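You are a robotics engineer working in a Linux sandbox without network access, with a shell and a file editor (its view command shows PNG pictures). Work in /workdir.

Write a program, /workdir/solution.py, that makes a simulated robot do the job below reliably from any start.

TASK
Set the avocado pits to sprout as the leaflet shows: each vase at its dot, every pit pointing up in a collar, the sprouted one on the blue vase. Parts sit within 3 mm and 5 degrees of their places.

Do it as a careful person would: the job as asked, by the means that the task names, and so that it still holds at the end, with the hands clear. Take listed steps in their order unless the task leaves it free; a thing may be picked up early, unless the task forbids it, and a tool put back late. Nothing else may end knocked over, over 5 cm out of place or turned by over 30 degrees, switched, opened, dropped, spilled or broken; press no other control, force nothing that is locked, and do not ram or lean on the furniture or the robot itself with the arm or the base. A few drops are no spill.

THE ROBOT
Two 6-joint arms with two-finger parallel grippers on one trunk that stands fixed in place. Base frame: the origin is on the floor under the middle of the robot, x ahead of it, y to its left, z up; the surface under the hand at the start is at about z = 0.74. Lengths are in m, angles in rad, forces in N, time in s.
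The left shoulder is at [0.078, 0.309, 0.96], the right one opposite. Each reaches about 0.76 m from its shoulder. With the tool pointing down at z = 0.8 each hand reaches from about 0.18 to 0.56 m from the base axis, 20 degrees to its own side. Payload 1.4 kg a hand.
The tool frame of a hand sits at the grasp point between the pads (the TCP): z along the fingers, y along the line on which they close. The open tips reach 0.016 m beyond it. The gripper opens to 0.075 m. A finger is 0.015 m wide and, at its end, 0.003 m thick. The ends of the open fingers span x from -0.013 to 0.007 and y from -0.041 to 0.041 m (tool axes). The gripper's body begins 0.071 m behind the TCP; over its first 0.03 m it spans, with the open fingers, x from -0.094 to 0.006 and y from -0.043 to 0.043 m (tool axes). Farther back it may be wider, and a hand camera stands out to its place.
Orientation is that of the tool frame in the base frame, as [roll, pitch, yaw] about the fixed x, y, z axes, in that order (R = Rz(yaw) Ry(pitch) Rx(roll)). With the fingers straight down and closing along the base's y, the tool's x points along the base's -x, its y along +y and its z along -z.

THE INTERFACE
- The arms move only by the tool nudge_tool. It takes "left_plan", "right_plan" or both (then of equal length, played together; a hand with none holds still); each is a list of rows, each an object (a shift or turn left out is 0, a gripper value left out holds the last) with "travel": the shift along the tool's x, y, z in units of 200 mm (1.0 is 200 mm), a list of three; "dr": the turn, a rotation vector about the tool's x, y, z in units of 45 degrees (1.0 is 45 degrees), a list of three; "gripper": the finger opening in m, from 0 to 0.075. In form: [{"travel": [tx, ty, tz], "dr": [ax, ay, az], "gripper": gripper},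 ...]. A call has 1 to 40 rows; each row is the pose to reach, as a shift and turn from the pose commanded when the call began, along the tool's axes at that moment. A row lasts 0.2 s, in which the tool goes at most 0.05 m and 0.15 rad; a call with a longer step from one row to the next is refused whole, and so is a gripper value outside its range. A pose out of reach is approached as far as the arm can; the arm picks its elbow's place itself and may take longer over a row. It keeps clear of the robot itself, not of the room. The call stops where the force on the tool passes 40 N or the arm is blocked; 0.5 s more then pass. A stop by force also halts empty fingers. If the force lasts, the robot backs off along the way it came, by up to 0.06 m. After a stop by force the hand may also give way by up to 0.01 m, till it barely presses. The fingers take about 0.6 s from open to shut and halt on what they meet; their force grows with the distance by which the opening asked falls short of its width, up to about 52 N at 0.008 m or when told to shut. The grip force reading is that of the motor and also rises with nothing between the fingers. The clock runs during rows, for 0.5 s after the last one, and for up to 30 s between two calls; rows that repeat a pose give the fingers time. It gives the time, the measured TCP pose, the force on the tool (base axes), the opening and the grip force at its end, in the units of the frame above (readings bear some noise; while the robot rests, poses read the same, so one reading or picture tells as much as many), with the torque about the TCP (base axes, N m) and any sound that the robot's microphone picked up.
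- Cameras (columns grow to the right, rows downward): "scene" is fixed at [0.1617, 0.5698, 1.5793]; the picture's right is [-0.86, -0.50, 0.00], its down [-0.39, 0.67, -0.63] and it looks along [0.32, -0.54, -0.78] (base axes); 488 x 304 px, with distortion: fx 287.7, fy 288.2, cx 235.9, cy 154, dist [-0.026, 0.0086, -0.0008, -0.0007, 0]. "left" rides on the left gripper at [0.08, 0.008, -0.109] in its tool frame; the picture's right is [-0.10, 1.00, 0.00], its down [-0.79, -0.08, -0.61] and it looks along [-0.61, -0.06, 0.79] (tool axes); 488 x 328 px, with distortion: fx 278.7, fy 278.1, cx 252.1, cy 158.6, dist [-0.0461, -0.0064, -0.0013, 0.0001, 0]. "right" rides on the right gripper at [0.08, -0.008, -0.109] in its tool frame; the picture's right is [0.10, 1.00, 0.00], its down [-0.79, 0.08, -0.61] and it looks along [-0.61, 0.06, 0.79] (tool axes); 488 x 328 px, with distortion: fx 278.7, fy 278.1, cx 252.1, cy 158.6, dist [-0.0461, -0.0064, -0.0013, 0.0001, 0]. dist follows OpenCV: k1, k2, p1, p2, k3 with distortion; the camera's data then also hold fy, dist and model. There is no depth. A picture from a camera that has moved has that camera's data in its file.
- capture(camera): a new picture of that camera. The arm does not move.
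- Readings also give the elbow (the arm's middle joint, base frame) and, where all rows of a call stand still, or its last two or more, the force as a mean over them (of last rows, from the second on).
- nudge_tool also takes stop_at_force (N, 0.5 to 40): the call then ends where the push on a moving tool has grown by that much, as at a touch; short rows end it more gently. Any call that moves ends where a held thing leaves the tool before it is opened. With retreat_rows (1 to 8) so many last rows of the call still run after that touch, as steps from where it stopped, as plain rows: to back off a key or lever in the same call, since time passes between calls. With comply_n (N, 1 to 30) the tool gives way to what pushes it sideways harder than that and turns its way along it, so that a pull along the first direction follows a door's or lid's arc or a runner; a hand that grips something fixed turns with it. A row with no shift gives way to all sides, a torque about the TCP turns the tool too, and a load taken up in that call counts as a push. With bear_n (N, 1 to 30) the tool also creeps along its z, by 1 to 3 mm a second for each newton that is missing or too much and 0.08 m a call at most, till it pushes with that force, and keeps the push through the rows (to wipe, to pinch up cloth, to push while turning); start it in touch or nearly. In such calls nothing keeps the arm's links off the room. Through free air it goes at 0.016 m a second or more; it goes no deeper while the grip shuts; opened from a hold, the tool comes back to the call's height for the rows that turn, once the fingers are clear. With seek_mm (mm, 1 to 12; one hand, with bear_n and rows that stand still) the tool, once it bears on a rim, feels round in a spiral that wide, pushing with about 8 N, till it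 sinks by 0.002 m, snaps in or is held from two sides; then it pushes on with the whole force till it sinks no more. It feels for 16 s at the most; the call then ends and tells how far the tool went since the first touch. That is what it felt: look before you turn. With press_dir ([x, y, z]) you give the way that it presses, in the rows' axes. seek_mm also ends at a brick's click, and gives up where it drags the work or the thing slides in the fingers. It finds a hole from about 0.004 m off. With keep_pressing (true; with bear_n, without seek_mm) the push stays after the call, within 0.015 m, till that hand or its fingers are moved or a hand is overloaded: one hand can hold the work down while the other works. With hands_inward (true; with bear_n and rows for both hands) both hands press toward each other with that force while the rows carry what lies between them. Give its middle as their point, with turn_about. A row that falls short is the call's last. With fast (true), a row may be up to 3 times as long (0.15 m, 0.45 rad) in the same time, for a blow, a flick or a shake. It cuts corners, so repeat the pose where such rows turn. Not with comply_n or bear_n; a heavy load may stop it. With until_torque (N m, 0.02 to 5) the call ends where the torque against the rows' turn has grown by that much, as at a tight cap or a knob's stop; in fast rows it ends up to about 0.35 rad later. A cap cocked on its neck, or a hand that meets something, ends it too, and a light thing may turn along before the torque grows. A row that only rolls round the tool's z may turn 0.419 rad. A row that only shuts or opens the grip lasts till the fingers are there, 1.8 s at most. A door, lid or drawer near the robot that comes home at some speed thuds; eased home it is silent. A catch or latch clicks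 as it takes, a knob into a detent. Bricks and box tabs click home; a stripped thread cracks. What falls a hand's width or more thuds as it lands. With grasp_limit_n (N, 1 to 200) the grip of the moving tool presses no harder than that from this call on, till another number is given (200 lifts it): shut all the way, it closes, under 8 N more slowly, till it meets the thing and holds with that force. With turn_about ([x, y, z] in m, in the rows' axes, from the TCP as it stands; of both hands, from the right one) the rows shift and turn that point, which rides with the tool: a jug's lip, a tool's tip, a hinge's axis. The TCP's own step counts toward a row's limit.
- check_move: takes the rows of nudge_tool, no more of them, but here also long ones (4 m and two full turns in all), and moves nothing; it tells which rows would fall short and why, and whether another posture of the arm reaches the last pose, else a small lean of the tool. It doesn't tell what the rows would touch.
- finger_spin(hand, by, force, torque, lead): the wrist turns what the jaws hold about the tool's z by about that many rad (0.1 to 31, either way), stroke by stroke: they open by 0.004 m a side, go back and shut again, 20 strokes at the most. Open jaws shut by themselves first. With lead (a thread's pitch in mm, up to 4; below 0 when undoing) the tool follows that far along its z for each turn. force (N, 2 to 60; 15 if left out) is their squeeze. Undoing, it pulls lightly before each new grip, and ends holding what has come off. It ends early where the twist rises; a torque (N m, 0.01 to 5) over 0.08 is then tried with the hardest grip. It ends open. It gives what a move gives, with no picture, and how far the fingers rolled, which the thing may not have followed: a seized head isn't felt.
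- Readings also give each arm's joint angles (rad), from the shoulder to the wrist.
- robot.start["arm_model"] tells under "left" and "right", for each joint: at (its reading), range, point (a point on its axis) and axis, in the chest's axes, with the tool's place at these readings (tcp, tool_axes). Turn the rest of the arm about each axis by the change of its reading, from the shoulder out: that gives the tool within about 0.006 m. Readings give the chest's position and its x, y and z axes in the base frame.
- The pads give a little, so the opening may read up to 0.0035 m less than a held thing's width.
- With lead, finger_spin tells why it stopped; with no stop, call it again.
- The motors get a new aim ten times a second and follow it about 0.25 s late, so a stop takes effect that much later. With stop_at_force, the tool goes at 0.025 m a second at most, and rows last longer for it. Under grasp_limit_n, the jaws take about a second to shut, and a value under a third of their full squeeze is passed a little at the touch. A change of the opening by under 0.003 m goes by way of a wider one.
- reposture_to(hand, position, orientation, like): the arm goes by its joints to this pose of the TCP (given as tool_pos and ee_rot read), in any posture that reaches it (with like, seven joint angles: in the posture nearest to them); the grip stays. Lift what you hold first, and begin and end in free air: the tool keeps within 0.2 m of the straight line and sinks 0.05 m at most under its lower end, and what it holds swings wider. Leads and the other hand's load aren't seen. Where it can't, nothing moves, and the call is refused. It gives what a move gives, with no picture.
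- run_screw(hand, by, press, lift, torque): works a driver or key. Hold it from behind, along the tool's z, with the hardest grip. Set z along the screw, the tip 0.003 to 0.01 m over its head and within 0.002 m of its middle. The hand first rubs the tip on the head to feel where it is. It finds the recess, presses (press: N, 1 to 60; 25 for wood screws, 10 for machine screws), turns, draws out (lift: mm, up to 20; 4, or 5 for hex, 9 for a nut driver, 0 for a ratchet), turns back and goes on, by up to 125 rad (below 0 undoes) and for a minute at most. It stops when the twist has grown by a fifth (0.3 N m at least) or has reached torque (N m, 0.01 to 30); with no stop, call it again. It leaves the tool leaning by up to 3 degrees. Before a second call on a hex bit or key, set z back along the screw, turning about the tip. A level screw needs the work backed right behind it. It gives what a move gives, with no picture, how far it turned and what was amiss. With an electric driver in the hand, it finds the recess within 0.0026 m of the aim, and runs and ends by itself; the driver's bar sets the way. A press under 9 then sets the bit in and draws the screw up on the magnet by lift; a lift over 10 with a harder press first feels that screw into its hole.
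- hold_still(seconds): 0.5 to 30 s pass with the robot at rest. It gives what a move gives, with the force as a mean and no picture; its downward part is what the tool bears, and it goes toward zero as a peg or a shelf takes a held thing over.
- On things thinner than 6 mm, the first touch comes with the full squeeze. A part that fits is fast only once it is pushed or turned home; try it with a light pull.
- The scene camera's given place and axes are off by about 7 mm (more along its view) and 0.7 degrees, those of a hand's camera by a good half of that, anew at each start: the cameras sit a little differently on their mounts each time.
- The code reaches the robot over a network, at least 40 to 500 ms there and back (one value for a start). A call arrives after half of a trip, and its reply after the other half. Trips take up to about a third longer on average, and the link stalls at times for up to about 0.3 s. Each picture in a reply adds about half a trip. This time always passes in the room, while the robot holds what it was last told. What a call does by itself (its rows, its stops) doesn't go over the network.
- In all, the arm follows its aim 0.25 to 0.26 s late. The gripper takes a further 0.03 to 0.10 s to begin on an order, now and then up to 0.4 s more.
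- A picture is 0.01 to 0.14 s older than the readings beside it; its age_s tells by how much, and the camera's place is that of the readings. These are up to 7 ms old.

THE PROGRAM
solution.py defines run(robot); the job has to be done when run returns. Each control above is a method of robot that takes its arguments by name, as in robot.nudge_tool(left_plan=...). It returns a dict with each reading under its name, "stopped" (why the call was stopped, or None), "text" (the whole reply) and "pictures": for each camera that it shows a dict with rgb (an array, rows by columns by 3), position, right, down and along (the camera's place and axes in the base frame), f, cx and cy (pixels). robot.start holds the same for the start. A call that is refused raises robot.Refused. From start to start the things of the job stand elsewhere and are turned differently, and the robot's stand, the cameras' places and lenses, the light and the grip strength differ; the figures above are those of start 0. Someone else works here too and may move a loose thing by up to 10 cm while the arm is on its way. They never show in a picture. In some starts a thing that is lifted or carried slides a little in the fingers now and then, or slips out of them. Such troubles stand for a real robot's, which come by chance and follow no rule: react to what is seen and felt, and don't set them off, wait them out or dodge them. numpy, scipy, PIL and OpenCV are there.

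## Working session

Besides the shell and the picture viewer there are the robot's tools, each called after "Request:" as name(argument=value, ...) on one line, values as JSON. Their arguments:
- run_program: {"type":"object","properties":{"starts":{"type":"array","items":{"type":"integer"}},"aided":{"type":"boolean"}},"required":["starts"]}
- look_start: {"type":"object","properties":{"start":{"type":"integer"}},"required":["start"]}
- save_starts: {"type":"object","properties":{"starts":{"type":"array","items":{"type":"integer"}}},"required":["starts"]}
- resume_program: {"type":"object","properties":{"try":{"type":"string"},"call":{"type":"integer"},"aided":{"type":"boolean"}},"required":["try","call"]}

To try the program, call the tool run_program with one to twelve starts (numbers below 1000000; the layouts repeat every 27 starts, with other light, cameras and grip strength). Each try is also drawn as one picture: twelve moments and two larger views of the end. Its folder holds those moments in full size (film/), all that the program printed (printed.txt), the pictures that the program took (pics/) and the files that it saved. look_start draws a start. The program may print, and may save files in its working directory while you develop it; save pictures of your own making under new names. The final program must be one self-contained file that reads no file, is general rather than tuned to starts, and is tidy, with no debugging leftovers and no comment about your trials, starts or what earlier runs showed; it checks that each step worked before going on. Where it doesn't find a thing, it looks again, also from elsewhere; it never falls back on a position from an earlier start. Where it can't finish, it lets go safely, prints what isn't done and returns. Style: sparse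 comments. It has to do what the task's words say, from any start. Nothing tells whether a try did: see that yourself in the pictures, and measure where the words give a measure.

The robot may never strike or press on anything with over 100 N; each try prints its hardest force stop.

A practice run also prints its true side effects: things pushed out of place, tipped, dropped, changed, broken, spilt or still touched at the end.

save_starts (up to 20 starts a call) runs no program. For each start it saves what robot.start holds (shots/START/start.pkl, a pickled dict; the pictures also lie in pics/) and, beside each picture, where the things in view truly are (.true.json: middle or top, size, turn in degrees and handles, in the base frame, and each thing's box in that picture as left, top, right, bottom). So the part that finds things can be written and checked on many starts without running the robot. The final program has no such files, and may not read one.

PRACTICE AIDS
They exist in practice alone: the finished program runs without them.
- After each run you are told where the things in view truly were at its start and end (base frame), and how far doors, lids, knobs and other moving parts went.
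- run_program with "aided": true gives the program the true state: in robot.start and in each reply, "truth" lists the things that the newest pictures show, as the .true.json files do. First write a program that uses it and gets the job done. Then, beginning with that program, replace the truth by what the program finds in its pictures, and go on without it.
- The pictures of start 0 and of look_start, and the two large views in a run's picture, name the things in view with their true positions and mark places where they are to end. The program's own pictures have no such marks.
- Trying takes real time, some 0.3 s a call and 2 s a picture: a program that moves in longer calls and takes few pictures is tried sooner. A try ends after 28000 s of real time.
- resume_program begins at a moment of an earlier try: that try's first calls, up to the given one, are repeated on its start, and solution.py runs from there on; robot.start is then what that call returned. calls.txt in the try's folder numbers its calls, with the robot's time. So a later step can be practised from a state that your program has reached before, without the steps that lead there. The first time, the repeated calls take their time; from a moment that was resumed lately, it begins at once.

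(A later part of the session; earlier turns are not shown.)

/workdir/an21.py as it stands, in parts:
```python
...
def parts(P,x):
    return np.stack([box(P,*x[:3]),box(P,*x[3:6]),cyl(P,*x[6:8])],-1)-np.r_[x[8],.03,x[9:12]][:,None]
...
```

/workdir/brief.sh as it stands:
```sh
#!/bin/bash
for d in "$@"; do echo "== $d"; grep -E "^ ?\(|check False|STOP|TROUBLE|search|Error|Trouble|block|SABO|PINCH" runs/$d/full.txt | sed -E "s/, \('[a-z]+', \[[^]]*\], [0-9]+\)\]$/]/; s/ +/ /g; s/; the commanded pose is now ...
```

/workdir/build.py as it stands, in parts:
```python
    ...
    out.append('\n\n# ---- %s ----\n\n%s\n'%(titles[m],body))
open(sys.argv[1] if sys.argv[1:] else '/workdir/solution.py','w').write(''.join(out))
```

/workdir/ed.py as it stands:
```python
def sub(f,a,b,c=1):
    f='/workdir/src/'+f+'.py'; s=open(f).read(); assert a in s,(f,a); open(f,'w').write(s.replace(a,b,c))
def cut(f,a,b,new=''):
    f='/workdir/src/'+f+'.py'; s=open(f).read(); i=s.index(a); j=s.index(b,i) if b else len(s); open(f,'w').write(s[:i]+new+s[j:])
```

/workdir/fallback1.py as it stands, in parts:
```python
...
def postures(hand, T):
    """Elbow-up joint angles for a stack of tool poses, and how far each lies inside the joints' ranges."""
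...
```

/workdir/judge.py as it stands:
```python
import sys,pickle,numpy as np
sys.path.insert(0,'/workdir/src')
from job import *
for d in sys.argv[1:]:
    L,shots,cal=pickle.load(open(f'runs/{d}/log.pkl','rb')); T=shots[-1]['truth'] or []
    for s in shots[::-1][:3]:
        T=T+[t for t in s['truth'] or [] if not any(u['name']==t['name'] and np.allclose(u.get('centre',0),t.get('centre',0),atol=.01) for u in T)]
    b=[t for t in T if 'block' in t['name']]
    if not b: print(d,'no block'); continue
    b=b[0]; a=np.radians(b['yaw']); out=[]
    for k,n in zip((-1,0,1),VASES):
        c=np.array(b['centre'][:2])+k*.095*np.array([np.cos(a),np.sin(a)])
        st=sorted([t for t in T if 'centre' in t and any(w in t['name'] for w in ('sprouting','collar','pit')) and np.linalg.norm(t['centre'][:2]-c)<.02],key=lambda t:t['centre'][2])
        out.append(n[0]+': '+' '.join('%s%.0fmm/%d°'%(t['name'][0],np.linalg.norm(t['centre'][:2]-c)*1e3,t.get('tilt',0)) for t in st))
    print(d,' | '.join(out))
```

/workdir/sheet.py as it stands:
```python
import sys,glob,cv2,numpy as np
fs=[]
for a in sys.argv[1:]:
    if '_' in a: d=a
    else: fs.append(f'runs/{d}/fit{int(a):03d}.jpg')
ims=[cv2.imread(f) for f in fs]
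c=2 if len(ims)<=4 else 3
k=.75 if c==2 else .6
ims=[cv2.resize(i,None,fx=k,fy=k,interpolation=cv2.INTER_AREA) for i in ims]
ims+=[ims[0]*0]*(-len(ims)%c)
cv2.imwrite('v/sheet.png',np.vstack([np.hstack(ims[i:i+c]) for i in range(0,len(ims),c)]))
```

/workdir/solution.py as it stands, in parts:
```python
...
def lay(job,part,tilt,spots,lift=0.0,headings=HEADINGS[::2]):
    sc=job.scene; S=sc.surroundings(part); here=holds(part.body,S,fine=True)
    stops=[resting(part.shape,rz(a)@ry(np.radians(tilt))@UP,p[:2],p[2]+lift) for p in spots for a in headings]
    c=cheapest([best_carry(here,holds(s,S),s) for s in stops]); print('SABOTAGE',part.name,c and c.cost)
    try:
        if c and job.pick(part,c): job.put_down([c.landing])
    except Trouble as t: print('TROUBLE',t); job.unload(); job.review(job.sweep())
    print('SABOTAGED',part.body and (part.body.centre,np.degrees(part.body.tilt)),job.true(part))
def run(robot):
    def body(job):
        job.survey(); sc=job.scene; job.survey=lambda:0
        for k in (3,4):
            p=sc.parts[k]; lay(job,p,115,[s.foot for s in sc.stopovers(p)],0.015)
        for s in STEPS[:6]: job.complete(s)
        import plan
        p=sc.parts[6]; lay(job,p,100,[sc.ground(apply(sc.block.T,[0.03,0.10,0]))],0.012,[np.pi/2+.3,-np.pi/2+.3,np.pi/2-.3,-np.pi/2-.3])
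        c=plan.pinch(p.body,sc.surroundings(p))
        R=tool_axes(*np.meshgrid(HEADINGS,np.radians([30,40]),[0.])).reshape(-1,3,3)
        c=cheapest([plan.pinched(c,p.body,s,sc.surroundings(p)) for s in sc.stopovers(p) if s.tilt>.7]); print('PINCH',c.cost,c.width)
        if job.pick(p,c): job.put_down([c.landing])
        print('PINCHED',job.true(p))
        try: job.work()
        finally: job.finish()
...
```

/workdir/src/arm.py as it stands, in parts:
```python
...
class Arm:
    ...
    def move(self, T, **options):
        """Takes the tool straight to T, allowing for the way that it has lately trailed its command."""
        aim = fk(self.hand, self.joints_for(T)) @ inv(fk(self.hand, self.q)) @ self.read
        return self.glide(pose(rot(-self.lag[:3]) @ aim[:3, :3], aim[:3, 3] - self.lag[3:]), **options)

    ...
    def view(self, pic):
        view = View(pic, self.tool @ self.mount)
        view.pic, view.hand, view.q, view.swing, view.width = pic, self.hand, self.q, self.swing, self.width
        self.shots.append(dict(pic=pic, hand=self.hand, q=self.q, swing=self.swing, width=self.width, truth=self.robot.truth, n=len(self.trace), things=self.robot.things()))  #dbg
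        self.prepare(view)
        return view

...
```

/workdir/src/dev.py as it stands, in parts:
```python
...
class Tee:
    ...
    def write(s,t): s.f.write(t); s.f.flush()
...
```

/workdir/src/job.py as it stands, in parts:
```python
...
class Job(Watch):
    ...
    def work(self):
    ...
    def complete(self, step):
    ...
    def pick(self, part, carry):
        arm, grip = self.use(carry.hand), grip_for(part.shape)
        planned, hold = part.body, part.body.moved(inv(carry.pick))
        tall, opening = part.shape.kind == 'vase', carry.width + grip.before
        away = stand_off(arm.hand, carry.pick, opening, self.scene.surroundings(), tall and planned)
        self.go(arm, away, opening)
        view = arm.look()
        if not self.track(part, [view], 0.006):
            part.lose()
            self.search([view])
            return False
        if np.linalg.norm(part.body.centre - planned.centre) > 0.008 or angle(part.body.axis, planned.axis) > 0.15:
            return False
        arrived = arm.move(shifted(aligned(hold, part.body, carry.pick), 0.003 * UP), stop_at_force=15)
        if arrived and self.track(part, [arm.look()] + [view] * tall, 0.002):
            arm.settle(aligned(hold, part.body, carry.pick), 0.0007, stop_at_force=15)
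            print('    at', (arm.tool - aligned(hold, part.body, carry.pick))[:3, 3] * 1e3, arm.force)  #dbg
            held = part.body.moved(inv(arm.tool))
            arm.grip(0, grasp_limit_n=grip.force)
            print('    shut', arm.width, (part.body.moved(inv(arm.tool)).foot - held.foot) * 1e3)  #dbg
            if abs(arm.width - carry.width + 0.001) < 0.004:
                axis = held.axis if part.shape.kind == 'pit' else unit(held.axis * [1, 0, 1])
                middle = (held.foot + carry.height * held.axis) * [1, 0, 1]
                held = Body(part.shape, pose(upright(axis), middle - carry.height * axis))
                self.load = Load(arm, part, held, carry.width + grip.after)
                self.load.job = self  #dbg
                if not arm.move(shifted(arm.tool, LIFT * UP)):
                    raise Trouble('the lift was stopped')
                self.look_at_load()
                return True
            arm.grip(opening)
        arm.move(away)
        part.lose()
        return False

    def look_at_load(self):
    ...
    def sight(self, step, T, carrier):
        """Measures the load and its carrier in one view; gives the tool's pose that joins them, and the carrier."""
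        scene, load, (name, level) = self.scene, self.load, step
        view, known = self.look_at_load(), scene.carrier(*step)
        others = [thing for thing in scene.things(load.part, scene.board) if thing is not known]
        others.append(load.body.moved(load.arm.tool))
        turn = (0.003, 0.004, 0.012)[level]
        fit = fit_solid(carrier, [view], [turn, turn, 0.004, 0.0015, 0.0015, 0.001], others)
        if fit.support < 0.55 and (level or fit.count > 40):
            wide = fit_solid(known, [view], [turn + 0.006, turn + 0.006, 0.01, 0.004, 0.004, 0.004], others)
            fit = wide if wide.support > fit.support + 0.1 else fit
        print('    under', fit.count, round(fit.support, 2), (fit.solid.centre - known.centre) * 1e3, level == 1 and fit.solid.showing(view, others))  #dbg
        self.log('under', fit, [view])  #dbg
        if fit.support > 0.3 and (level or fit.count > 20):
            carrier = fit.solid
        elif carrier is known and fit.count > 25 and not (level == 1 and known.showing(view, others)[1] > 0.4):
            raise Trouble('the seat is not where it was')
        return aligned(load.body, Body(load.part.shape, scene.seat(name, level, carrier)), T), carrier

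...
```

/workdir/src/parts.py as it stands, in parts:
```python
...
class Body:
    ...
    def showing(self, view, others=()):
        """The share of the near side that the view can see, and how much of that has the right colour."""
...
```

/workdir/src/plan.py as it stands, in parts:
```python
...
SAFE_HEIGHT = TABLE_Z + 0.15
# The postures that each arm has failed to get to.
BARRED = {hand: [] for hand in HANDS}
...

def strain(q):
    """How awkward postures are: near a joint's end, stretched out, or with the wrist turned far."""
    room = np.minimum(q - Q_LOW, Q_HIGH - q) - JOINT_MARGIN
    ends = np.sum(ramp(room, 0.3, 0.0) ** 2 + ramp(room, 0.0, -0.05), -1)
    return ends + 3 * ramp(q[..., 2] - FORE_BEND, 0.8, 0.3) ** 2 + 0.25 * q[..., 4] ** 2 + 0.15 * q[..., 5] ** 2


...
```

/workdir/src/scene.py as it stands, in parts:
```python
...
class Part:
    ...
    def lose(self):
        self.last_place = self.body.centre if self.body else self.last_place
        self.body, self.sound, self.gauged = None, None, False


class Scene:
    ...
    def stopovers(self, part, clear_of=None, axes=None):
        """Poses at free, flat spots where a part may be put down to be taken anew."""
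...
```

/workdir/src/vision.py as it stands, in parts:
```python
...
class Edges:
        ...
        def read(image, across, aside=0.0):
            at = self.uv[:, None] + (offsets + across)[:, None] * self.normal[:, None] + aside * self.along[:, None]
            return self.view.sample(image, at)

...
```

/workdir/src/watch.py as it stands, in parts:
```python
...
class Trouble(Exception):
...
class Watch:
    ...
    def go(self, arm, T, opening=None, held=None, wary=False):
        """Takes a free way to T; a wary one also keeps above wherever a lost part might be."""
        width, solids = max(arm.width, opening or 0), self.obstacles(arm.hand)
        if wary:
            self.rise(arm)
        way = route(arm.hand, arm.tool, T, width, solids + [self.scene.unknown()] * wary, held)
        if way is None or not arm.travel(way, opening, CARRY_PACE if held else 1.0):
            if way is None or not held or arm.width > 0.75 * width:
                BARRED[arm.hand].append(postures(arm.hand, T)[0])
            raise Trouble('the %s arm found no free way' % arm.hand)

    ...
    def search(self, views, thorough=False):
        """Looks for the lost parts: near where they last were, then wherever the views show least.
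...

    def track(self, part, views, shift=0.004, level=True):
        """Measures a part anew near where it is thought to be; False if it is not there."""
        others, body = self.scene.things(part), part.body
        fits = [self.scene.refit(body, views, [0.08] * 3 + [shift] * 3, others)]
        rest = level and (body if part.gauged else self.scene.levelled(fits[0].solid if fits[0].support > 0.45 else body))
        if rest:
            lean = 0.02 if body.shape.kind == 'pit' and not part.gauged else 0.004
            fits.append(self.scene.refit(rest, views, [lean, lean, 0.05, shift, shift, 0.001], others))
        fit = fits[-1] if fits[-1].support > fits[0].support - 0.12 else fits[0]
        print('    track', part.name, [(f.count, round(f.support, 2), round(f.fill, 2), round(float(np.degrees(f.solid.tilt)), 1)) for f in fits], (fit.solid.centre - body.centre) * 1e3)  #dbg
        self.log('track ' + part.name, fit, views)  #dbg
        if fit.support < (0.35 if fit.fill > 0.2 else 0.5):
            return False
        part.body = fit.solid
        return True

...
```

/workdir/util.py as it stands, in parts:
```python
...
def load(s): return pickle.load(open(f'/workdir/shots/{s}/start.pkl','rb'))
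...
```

View /workdir/v/sheet.png

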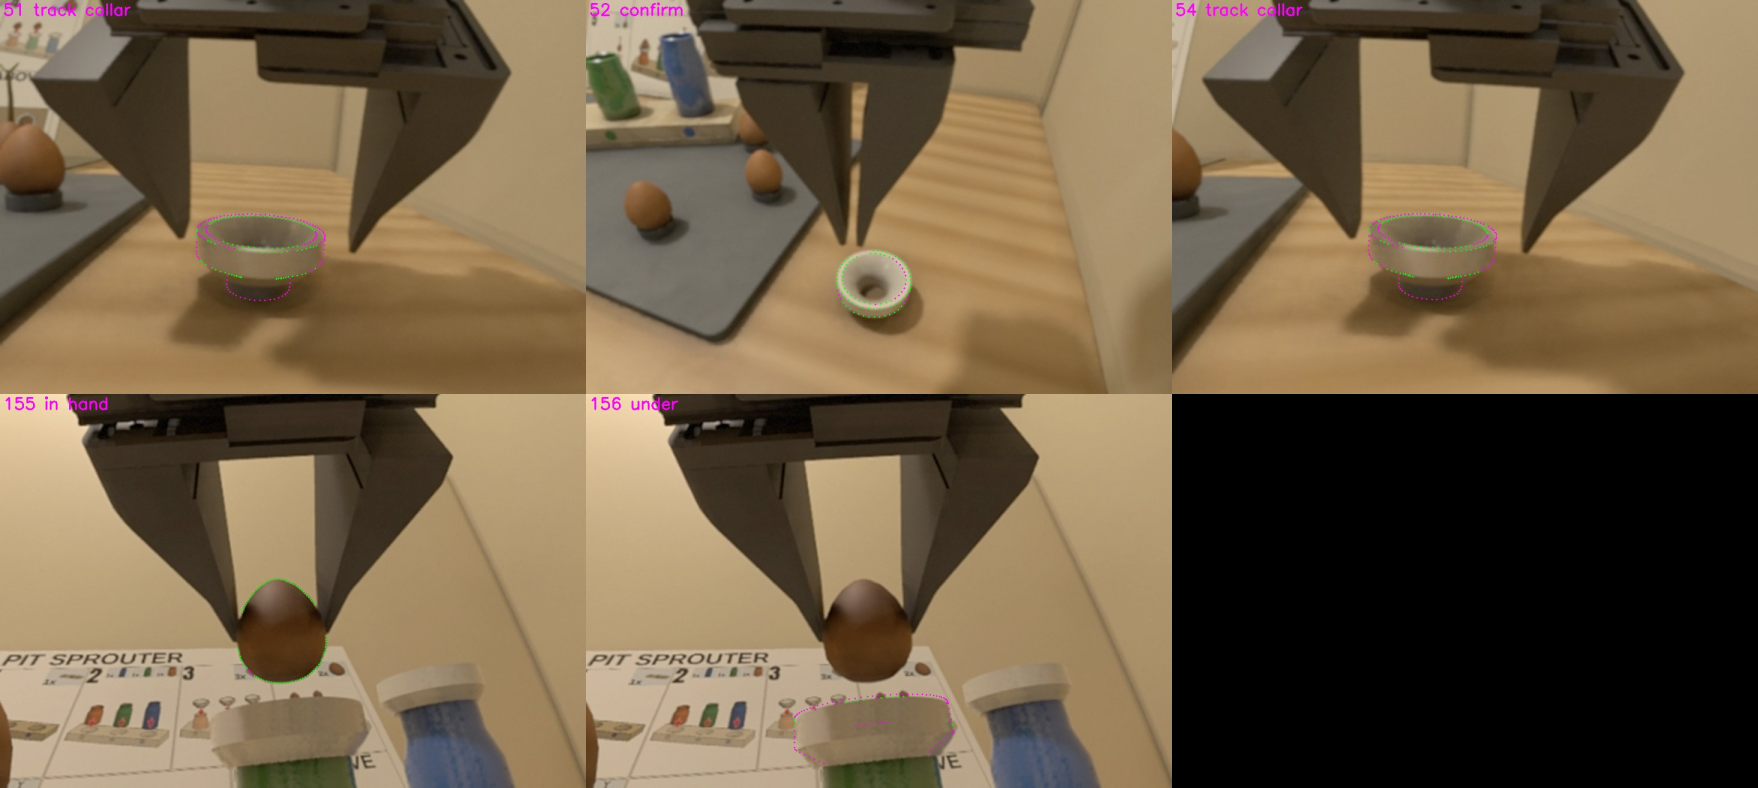

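```bash
cd /workdir; cat > e5.py <<'E'
from ed import *
sub('plan',"def strain(q):",'''def bar(hand, T):
    BARRED[hand].append(postures(hand, T)[0])


def strain(q):''')
sub('plan',"# The postures that each arm has failed to get to.","# The postures that each arm has failed to get to, or to take a part in.")
sub('watch',"BARRED[arm.hand].append(postures(arm.hand, T)[0])","bar(arm.hand, T)")
sub('watch',"def track(self, part, views, shift=0.004, level=True):","def track(self, part, views, shift=0.004, level=True, expected=False):")
sub('watch',"(0.35 if fit.fill > 0.2 else 0.5)","(0.33 if fit.fill > 0.2 or expected else 0.48)")
sub('job',"[view] * tall, 0.002):","[view] * tall, 0.002, expected=True):")
sub('job',"""        if not self.track(part, [view], 0.006):
            part.lose()
""","""        if not self.track(part, [view], 0.006):
            bar(arm.hand, carry.pick)
            part.lose()
""")
sub('job',"""        arm.move(away)
        part.lose()
""","""        arm.move(away)
        bar(arm.hand, carry.pick)
        part.lose()
""")
sub('job',"""        elif carrier is known and fit.count > 25 and not (level == 1 and known.showing(view, others)[1] > 0.4):
            raise Trouble('the seat is not where it was')
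""","""        elif carrier is known and fit.count > 25 and view.C[2, 3] > known.centre[2] + 0.03:
            if level != 1 or known.showing(view, others)[1] < 0.4:
                raise Trouble('the seat is not where it was')
""")
E
python e5.py
python - <<'E'
s=open('/workdir/solution.py').read()
i=s.index("        for k in (3,4):"); j=s.index("        try: job.work()")
s=s[:i]+"""        for p in sc.parts[3:6]:
            if p.body.tilt>.5: lay(job,p,150,[s.foot for s in sc.stopovers(p)],0.004)
        for s in STEPS[:6]: job.complete(s)
        return
"""+s[j:]
open('/workdir/solution.py','w').write(s)
E
```

```text
(no output)
```

Request:
run_program(starts=[5,21], aided=true)

```text
start 5: the program ran to its end; ended at 407 s after 250 calls; force stops 0; side effects: none; picture: runs/034_start5/film.png
truly, at the start (base frame, m): stone vase block middle [0.605, -0.05, 0.767], turned -90.0 degrees; orange sprouting vase middle [0.538, 0.236, 0.787], turned 103.0 degrees; white pit collar middle [0.401, 0.061, 0.753], turned 12.0 degrees; plain avocado pit middle [0.496, -0.26, 0.781], turned -90.0 degrees; green sprouting vase middle [0.452, 0.182, 0.797], turned 94.0 degrees; white pit collar middle [0.429, -0.063, 0.765], turned 129.0 degrees; plain avocado pit middle [0.576, -0.325, 0.781], turned -90.0 degrees; blue sprouting vase middle [0.658, 0.243, 0.807], turned 6.0 degrees; white pit collar middle [0.409, -0.169, 0.759], turned -23.0 degrees; sprouted avocado pit middle [0.656, -0.26, 0.801], turned -90.0 degrees; short slate board middle [0.575, -0.05, 0.751], turned -90.0 degrees
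truly, at the end (base frame, m): stone vase block middle [0.605, -0.05, 0.767], turned -90.0 degrees; orange sprouting vase middle [0.605, 0.046, 0.799], turned 108.0 degrees; white pit collar middle [0.606, -0.049, 0.857], turned 17.0 degrees; plain avocado pit middle [0.496, -0.26, 0.781], turned -91.0 degrees; green sprouting vase middle [0.605, -0.049, 0.809], turned 68.0 degrees; white pit collar middle [0.606, 0.045, 0.837], turned 145.0 degrees; plain avocado pit middle [0.576, -0.325, 0.781], turned -91.0 degrees; blue sprouting vase middle [0.604, -0.144, 0.819], turned -11.0 degrees; white pit collar middle [0.605, -0.144, 0.877], turned -115.0 degrees; sprouted avocado pit middle [0.656, -0.26, 0.801], turned -91.0 degrees; short slate board middle [0.575, -0.05, 0.751], turned -90.0 degrees; sprouter leaflet middle [0.866, 0.011, 0.873], turned -90.0 degrees
truly, parts that move: brown carton right bottom flap turns from 90 (shut) to 0 (open) degrees: -0 at the start, -0 to -0 on the way, -0 at the end
cpu 29 pics 64 done 111111000 trouble 0 [75]  check True [-0.8  -0.88 57.29] [0.98 1.21 0.55] [('whi

start 21: the program ran to its end; ended at 686 s after 363 calls; force stops 0; side effects: none; picture: runs/034_start21/film.png
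truly, at the start (base frame, m): stone vase block middle [0.555, 0.15, 0.767], turned -90.0 degrees; orange sprouting vase middle [0.503, 0.469, 0.787], turned -64.0 degrees; white pit collar middle [0.336, 0.24, 0.753], turned 89.0 degrees; plain avocado pit middle [0.445, -0.06, 0.781], turned -90.0 degrees; green sprouting vase middle [0.381, 0.345, 0.797], turned 105.0 degrees; white pit collar middle [0.379, 0.168, 0.765], turned -2.0 degrees; plain avocado pit middle [0.525, -0.125, 0.781], turned -90.0 degrees; blue sprouting vase middle [0.565, 0.377, 0.807], turned -25.0 degrees; white pit collar middle [0.357, 0.019, 0.759], turned -24.0 degrees; sprouted avocado pit middle [0.606, -0.06, 0.801], turned -90.0 degrees; short slate board middle [0.525, 0.15, 0.751], turned -90.0 degrees
truly, at the end (base frame, m): stone vase block middle [0.555, 0.15, 0.767], turned -90.0 degrees; orange sprouting vase middle [0.555, 0.246, 0.799], turned -92.0 degrees; white pit collar middle [0.553, 0.056, 0.877], turned 75.0 degrees; green sprouting vase middle [0.554, 0.15, 0.809], turned 78.0 degrees; white pit collar middle [0.554, 0.247, 0.837], turned 12.0 degrees; blue sprouting vase middle [0.554, 0.056, 0.819], turned -59.0 degrees; white pit collar middle [0.554, 0.151, 0.857], turned -141.0 degrees; sprouted avocado pit middle [0.606, -0.06, 0.801], turned -91.0 degrees; short slate board middle [0.525, 0.15, 0.751], turned -90.0 degrees; sprouter leaflet middle [0.809, 0.113, 0.873], turned -92.0 degrees
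cpu 87 pics 114 done 111111000 trouble 3 [134]  check True [-0.63 -0.1  57.3 ] [-1.17  1.28  0.2 ] [(
```

```bash
cd /workdir; export OMP_NUM_THREADS=1; R=$(ls runs | grep ^034); ./brief.sh $R; python judge.py $R
```

```text
== 034_start21
SABOTAGE collar None
SABOTAGED (array([0.36, 0.02, 0.76]), np.float64(50.436706123193055)) [(white, [0.357, 0.019, 0.759], 50)]
 (orange, 0) orange left 0.3 h 0.038 lean 40 t 86
 (orange, 0) orange left 0.3 h 0.038 lean 42 t 99
 (orange, 0) orange left 0.3 h 0.038 lean 39 t 101
 search [orange] [0.48 0.42 0.77]
[6] search [orange] [0.33 0.42 0.76]
 search [orange] [0.63 0.42 0.77]
 search [orange] [0.3 0.21 0.76]
 search [orange] [ 0.72 -0.27 0.76]
 search [orange] [ 0.36 -0.3 0.76]
 search [orange] [ 0.24 -0.36 0.76]
 search [orange] [ 0.81 -0.18 0.76]
 search [orange] [ 0.54 -0.24 0.76]
 search [orange] [0.21 0.33 0.76]
 search [orange] [0.84 0.6 0.76]
 search [orange] [0.57 0.06 0.8 ]
 TROUBLE no way was found to take the part
 (orange, 0) orange left 0.3 h 0.038 lean 40 t 265
 (green, 0) green left 0.3 h 0.054 lean 30 t 313
 (blue, 0) blue left 0.4 h 0.064 lean 55 t 359
 (orange, 1) collar left 0.1 h 0.021 lean 35 t 409
 (green, 1) collar left 2.5 h 0.021 lean 30 t 455
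[83] TROUBLE no way was found to take the part
[103] TROUBLE no way was found to take the part
 (blue, 1) collar right 0.2 h 0.021 lean 45 t 635
== 034_start5
SABOTAGE collar None
SABOTAGED (array([ 0.41, -0.17, 0.76]), np.float64(51.208064902376826)) [(white, [0.409, -0.169, 0.759], 50)]
 (orange, 0) orange left 0.3 h 0.038 lean 40 t 78
 (green, 0) green right 0.3 h 0.054 lean 45 t 128
 (blue, 0) blue left 1.1 h 0.064 lean 65 t 185
 (orange, 1) collar left 0.1 h 0.021 lean 40 t 254
 (green, 1) collar right 0.2 h 0.021 lean 40 t 315
 (blue, 1) collar right 4.9 h 0.021 lean 10 t 362
034_start21 o: o1mm/0° w2mm/0° | g: g1mm/0° w1mm/0° | b: b1mm/0° w2mm/0° w4mm/1°
034_start5 o: o1mm/0° w1mm/0° | g: g1mm/0° w1mm/0° | b: b1mm/0° w1mm/0° w0mm/1°
```

```bash
cd /workdir; export OMP_NUM_THREADS=1; sed -n 1,62p runs/034_start21/full.txt | cut -c1-200; grep -n -B4 -A22 "\[83\]" runs/034_start21/full.txt | cut -c1-200;  python sheet.py 034_start21 1 2 3 4 5 6
```

```text
calibration [0.89 0.8  0.71 0.78 0.78 0.71 0.83 0.8  0.84 0.83 0.9  0.88]
   ? orange [0.51 0.47 0.75] (0.57, 0.57, 0.57, 2, False)
   ? orange [ 0.45 -0.06  0.75] (0.2, 0.14, 0.07, 105, False)
   ? orange [ 0.62 -0.06  0.75] (0.33, 0.14, 0.12, 111, False)
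   ? orange [ 0.53 -0.13  0.75] (0.26, 0.15, 0.09, 100, False)
   ? orange [0.41 0.67 0.74] (0.28, 0.26, 0.18, 38, False)
   ? green [0.39 0.34 0.75] (0.73, 0.8, 0.73, 0, False)
   ? blue [0.57 0.38 0.75] (0.61, 0.71, 0.61, 0, False)
   ? collar [0.4  0.17 0.75] (0.78, 0.4, 0.78, 1, False)
   ? collar [0.35 0.25 0.74] (0.79, 0.23, 0.65, 1, False)
   ? collar [ 0.36 -0.    0.74] (0.74, 0.51, 0.74, 50, False)
   ? collar [0.86 0.31 0.74] (0.83, 0.75, 0.83, 21, False)
   ? pit [ 0.45 -0.06  0.75] (0.84, 0.85, 0.84, 2, False)
   ? pit [ 0.62 -0.06  0.75] (0.76, 0.78, 0.76, 4, False)
   ? pit [ 0.53 -0.13  0.75] (0.79, 0.81, 0.79, 4, False)
   leaf 0.0
   leaf 0.0
   leaf 0.7096985578536987
   confirm orange [0.51 0.47 0.79] 0.57 [(0.61, 0.63, 0.61, 0)]
[0]dots [np.float32(0.23923492), np.float32(0.6266488), np.float32(0.40507686)]
SABOTAGE collar None
SABOTAGED (array([0.36, 0.02, 0.76]), np.float64(50.436706123193055)) [('white', [0.357, 0.019, 0.759], 50), ('white', [0.379, 0.168, 0.765], 0)]

 ('orange', 0) orange left cost 0.3 h 0.038 lean 40 direct t 86
    track orange [(110, 0.34, 0.9, 3.0), (139, 0.2, 0.79, 0.0)] [ -1.67  -8.3  -13.78]
[1]
 ('orange', 0) orange left cost 0.3 h 0.038 lean 42 direct t 99
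    track orange [(123, 0.49, 0.91, 1.5)] [-4.67  0.68  7.37]
[2]
 ('orange', 0) orange left cost 0.3 h 0.038 lean 39 direct t 101
    track orange [(120, 0.44, 0.91, 0.6)] [-3.66 -2.87 -2.68]
[3]    track orange [(299, 0.44, 0.93, 0.8)] [-4.48 -1.16  3.6 ]
[4]    at [-0.16  0.62 -0.06] [ 3.   0.1 -0.8]
    shut 0.0327 [-0.47  0.2  -0.12]
   search ['orange'] [0.48 0.42 0.77]
   ? orange [0.47 0.45 0.75] (0.65, 0.54, 0.65, 97, False)
   confirm orange [0.47 0.45 0.77] 0.65 [(0.26, 0.59, 0.26, 100), (0.5, 0.63, 0.5, 5)]
[6]   search ['orange'] [0.33 0.42 0.76]
   ? orange [0.47 0.45 0.75] (0.56, 0.63, 0.56, 0, False)
   search ['orange'] [0.63 0.42 0.77]
   ? orange [0.47 0.45 0.75] (0.55, 0.62, 0.55, 0, False)
   search ['orange'] [0.3  0.21 0.76]
   ? orange [0.47 0.45 0.75] (0.55, 0.61, 0.55, 0, False)
   search ['orange'] [ 0.72 -0.27  0.76]
   ? orange [0.47 0.45 0.75] (0.56, 0.63, 0.56, 0, False)
   search ['orange'] [ 0.36 -0.3   0.76]
   ? orange [0.47 0.45 0.75] (0.55, 0.61, 0.55, 0, False)
   search ['orange'] [ 0.24 -0.36  0.76]
   ? orange [0.47 0.45 0.75] (0.55, 0.61, 0.55, 1, False)
   search ['orange'] [ 0.81 -0.18  0.76]
    route 0.018 4
   ? orange [0.47 0.45 0.75] (0.55, 0.61, 0.55, 1, False)
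   search ['orange'] [ 0.54 -0.24  0.76]
   ? orange [0.47 0.45 0.75] (0.55, 0.61, 0.55, 0, False)
   search ['orange'] [0.21 0.33 0.76]
   ? orange [0.47 0.45 0.75] (0.55, 0.64, 0.55, 1, False)
   search ['orange'] [0.84 0.6  0.76]
   ? orange [0.47 0.45 0.75] (0.56, 0.61, 0.56, 0, False)
   search ['orange'] [0.57 0.06 0.8 ]
  TROUBLE no way was found to take the part
    track green [(235, 0.71, 0.78, 0.7), (235, 0.69, 0.77, 0.1)] [0.18 0.02 0.07]
[7]    track blue [(248, 0.55, 0.72, 1.4), (247, 0.56, 0.74, 0.0)] [ 0.68 -0.14  0.61]
202-  down [-0.26 -0.1  -0.32] [('white', [0.555, 0.151, 0.861], 1), ('green', [0.554, 0.15, 0.809], 0)]
203-    track collar [(100, 0.93, 0.76, 0.8)] [ 0.34 -0.27 -1.  ]
204-[82]  check True [ 0.72  0.44 57.29] [ 0.18 -0.37 -0.99] [('white', [0.554, 0.151, 0.857], 0), ('green', [0.554, 0.15, 0.809], 0)]
205-   confirm collar [0.86 0.31 0.76] 0.83 [(0.66, 0.54, 0.66, 29)]
206:[83]  TROUBLE no way was found to take the part
207-    track collar [(219, 0.62, 0.55, 1.2)] [-0.32  0.22  1.82]
208-[84]    track collar [(226, 0.76, 0.62, 0.7)] [-0.09  1.24  0.59]
209-[87]    track blue [(211, 0.67, 0.72, 0.5), (213, 0.67, 0.71, 0.0)] [-1.64 -0.42  1.28]
210-[90]    track collar [(22, 0.75, 0.75, 21.9)] [-0.35 -2.08  0.41]
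211-[93]    track pit [(136, 0.86, 0.87, 2.8), (136, 0.87, 0.86, 0.8)] [-0.06 -0.34  0.28]
212-[94]    track pit [(104, 0.84, 0.78, 2.0), (104, 0.84, 0.78, 0.3)] [ 0.27 -0.31  0.53]
213-[97]    track sprout [(114, 0.73, 0.74, 3.5), (114, 0.71, 0.74, 0.1)] [ 0.77 -0.55  0.35]
214-[100]   confirm collar [0.86 0.31 0.76] 0.83 [(0.56, 0.57, 0.56, 33), (0.58, 0.61, 0.58, 33)]
215-[103]  TROUBLE no way was found to take the part
216-    track collar [(219, 0.64, 0.56, 1.2)] [1.09 0.27 0.62]
217-[104]    track collar [(209, 0.69, 0.65, 1.4)] [-0.33  0.26  1.22]
218-[107]    track blue [(209, 0.67, 0.72, 0.6), (207, 0.69, 0.73, 0.1)] [-0.43  0.1   0.2 ]
219-[110]    track collar [(15, 0.28, 0.55, 32.6)] [-0.54 -2.68  0.36]
220-[113]    track collar [(69, 0.12, 0.33, 38.6)] [-1.84  1.29 -7.21]
221-[114]    track pit [(136, 0.88, 0.86, 1.5), (136, 0.89, 0.85, 0.4)] [ 0.91 -0.12 -0.8 ]
222-[115]    track pit [(102, 0.84, 0.77, 2.2), (102, 0.83, 0.77, 0.3)] [ 0.77  0.2  -0.82]
223-[118]    track sprout [(116, 0.75, 0.78, 2.5), (115, 0.73, 0.77, 0.3)] [ 0.67  0.13 -1.4 ]
224-[121]   ? collar [0.35 0.25 0.74] (0.8, 0.26, 0.76, 1, False)
225-   confirm collar [0.34 0.24 0.75] 0.76 [(0.74, 0.28, 0.74, 1)]
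226-[124]
227- ('blue', 1) collar right cost 0.2 h 0.021 lean 45 direct t 635
228-    track collar [(159, 0.86, 0.29, 0.4), (159, 0.84, 0.3, 0.2)] [ 1.23 -0.92 -2.62]
```

View /workdir/v/sheet.png

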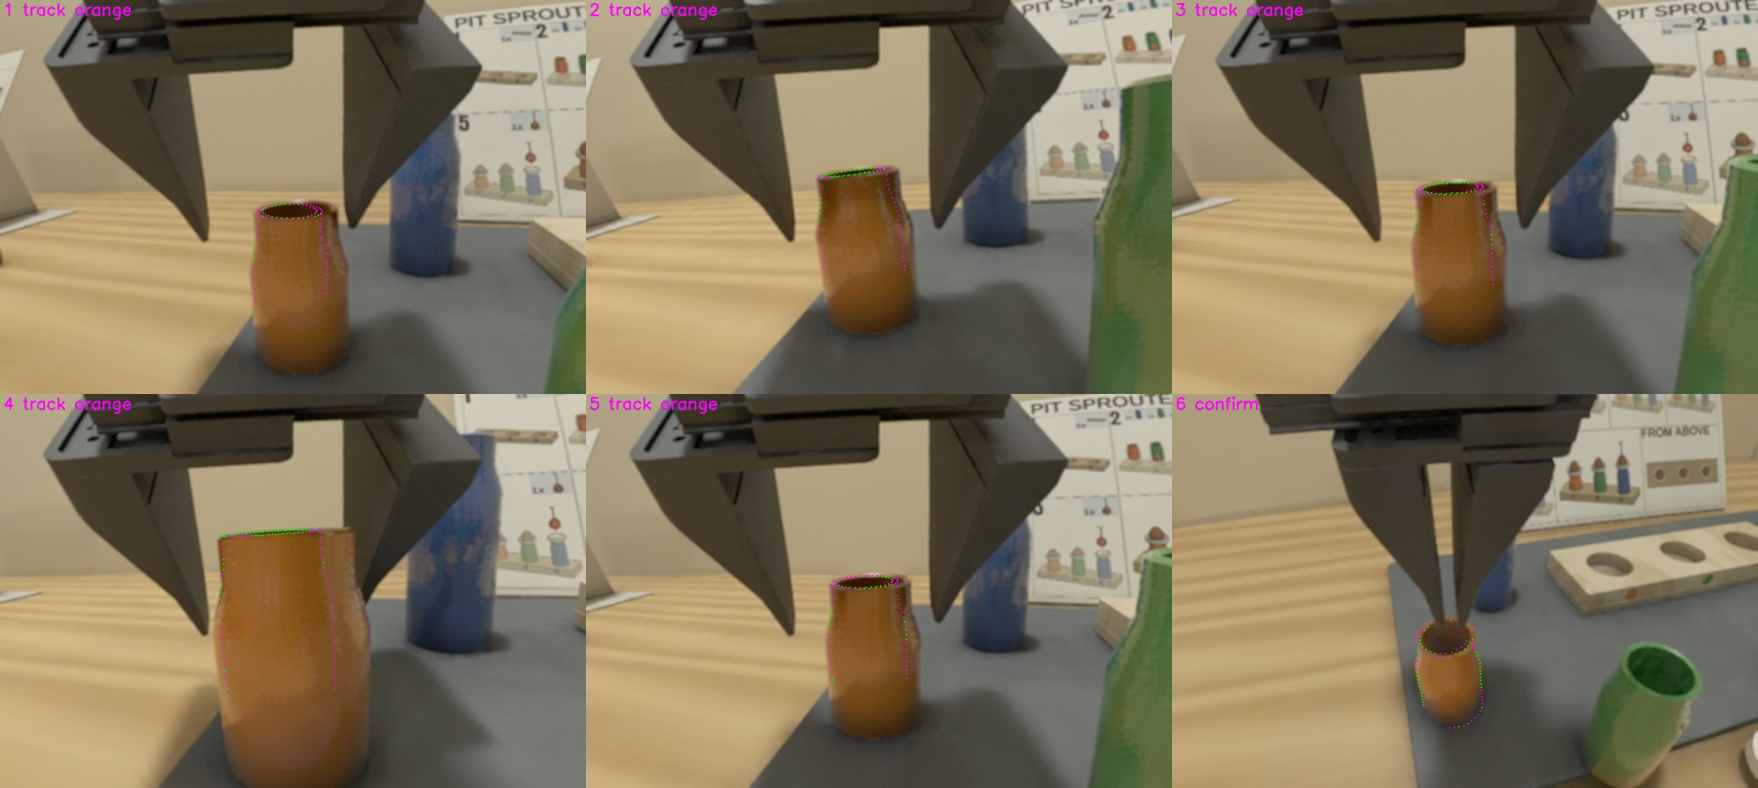

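```bash
cd /workdir; export OMP_NUM_THREADS=1; python sheet.py 034_start21 83 103 113 124; python - <<'E'
import sys,pickle,re,glob
sys.path.insert(0,'/workdir/src')
from job import *
sc=pickle.load(open('runs/034_start21/scene.pkl','rb')); print(sc.leaflet.centre,sc.leaflet.T.round(2))
import collections
S=collections.defaultdict(list)
for f in glob.glob('runs/03[1-4]*/full.txt'):
    L=open(f).read().split('\n')
    for i,l in enumerate(L):
        if re.match(r" \('",l):
            for k,m in enumerate([x for x in L[i+1:i+5] if 'track' in x][:2]):
                n=re.search(r'track (\w+)',m)[1]; s=[float(a) for a in re.findall(r'\(\d+, ([\d.]+),',m)]; S[n,k].append(max(s))
for k in sorted(S): print(k,len(S[k]),np.sort(S[k])[:9],np.median(S[k]))
E
sed -n 140,173p src/shapes.py
```

```text
[0.79521399 0.11488054 0.87633866] [[ 0.05 -0.5  -0.87  0.8 ]
 [ 1.    0.02  0.04  0.11]
 [-0.   -0.87  0.5   0.88]
 [ 0.    0.    0.    1.  ]]
('blue', 0) 12 [0.73 0.74 0.76 0.77 0.78 0.79 0.79 0.81 0.81] 0.79
('blue', 1) 12 [0.7  0.72 0.72 0.72 0.74 0.74 0.75 0.75 0.79] 0.745
('collar', 0) 44 [0.64 0.64 0.65 0.65 0.65 0.65 0.65 0.65 0.66] 0.725
('collar', 1) 44 [0.46 0.46 0.47 0.47 0.48 0.48 0.48 0.48 0.49] 0.65
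('green', 0) 13 [0.4  0.41 0.5  0.64 0.66 0.68 0.68 0.69 0.74] 0.68
('green', 1) 13 [0.41 0.41 0.52 0.55 0.57 0.58 0.58 0.58 0.61] 0.58
('orange', 0) 15 [0.1  0.34 0.44 0.49 0.6  0.64 0.64 0.65 0.7 ] 0.65
('orange', 1) 14 [0.44 0.44 0.49 0.57 0.6  0.63 0.64 0.65 0.65] 0.645
('pit', 0) 30 [0.6  0.63 0.75 0.77 0.78 0.79 0.81 0.83 0.83] 0.88
('pit', 1) 30 [0.62 0.66 0.76 0.78 0.78 0.8  0.81 0.83 0.83] 0.885
('sprout', 0) 11 [0.64 0.72 0.75 0.77 0.78 0.8  0.83 0.86 0.86] 0.8
('sprout', 1) 11 [0.74 0.81 0.82 0.88 0.88 0.89 0.89 0.9  0.9 ] 0.89
class Leaflet(Box):
    @classmethod
    def at(cls, place):
        """The card whose lower edge has its middle at x, y and runs along the yaw."""
        R = rz(place[2]) @ rx(LEAFLET_LEAN - np.pi / 2)
        centre = np.array([place[0], place[1], TABLE_Z]) + R @ [0, -0.158, -LEAFLET_SIZE[2] / 2]
        return cls(pose(R, centre), LEAFLET_SIZE)

    def outline(self, eye):
        for P, tangent, outward in self.sides(0.005, 0.01):
            yield P, tangent, outward, np.zeros(len(P))

    def crossed(self, eye, P):
        """Which sight lines through these points meet the card."""
        a, b = self.local(eye), self.local(P)
        reach = a[2] / (a[2] - b[..., 2:] + 1e-9)
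        return (reach[..., 0] > 0) & np.all(np.abs(a + reach * (b - a))[..., :2] < self.size[:2] / 2 + 0.006, -1)


SIGHT_STEPS = np.concatenate([np.arange(0.002, 0.07, 0.002), np.arange(0.07, 0.4, 0.008)])


def in_sight(P, eye, solids, margin=0.0):
    """Which points the eye sees past the solids."""
    way = unit(eye - P)
    free = np.ones(len(P), bool)
    for solid in solids:
        to = solid.centre - P
        near = np.flatnonzero(free & (np.linalg.norm(np.cross(to, way), axis=1) < solid.bound + 0.003))
        if len(near):
            far = np.minimum(SIGHT_STEPS, np.linalg.norm(eye - P[near], axis=1, keepdims=True))
            depth = solid.distance(P[near, None] + far[..., None] * way[near, None])
            free[near] = np.all(depth > np.minimum(margin, 0.1 * far - 0.0006), axis=1)
    return free
```

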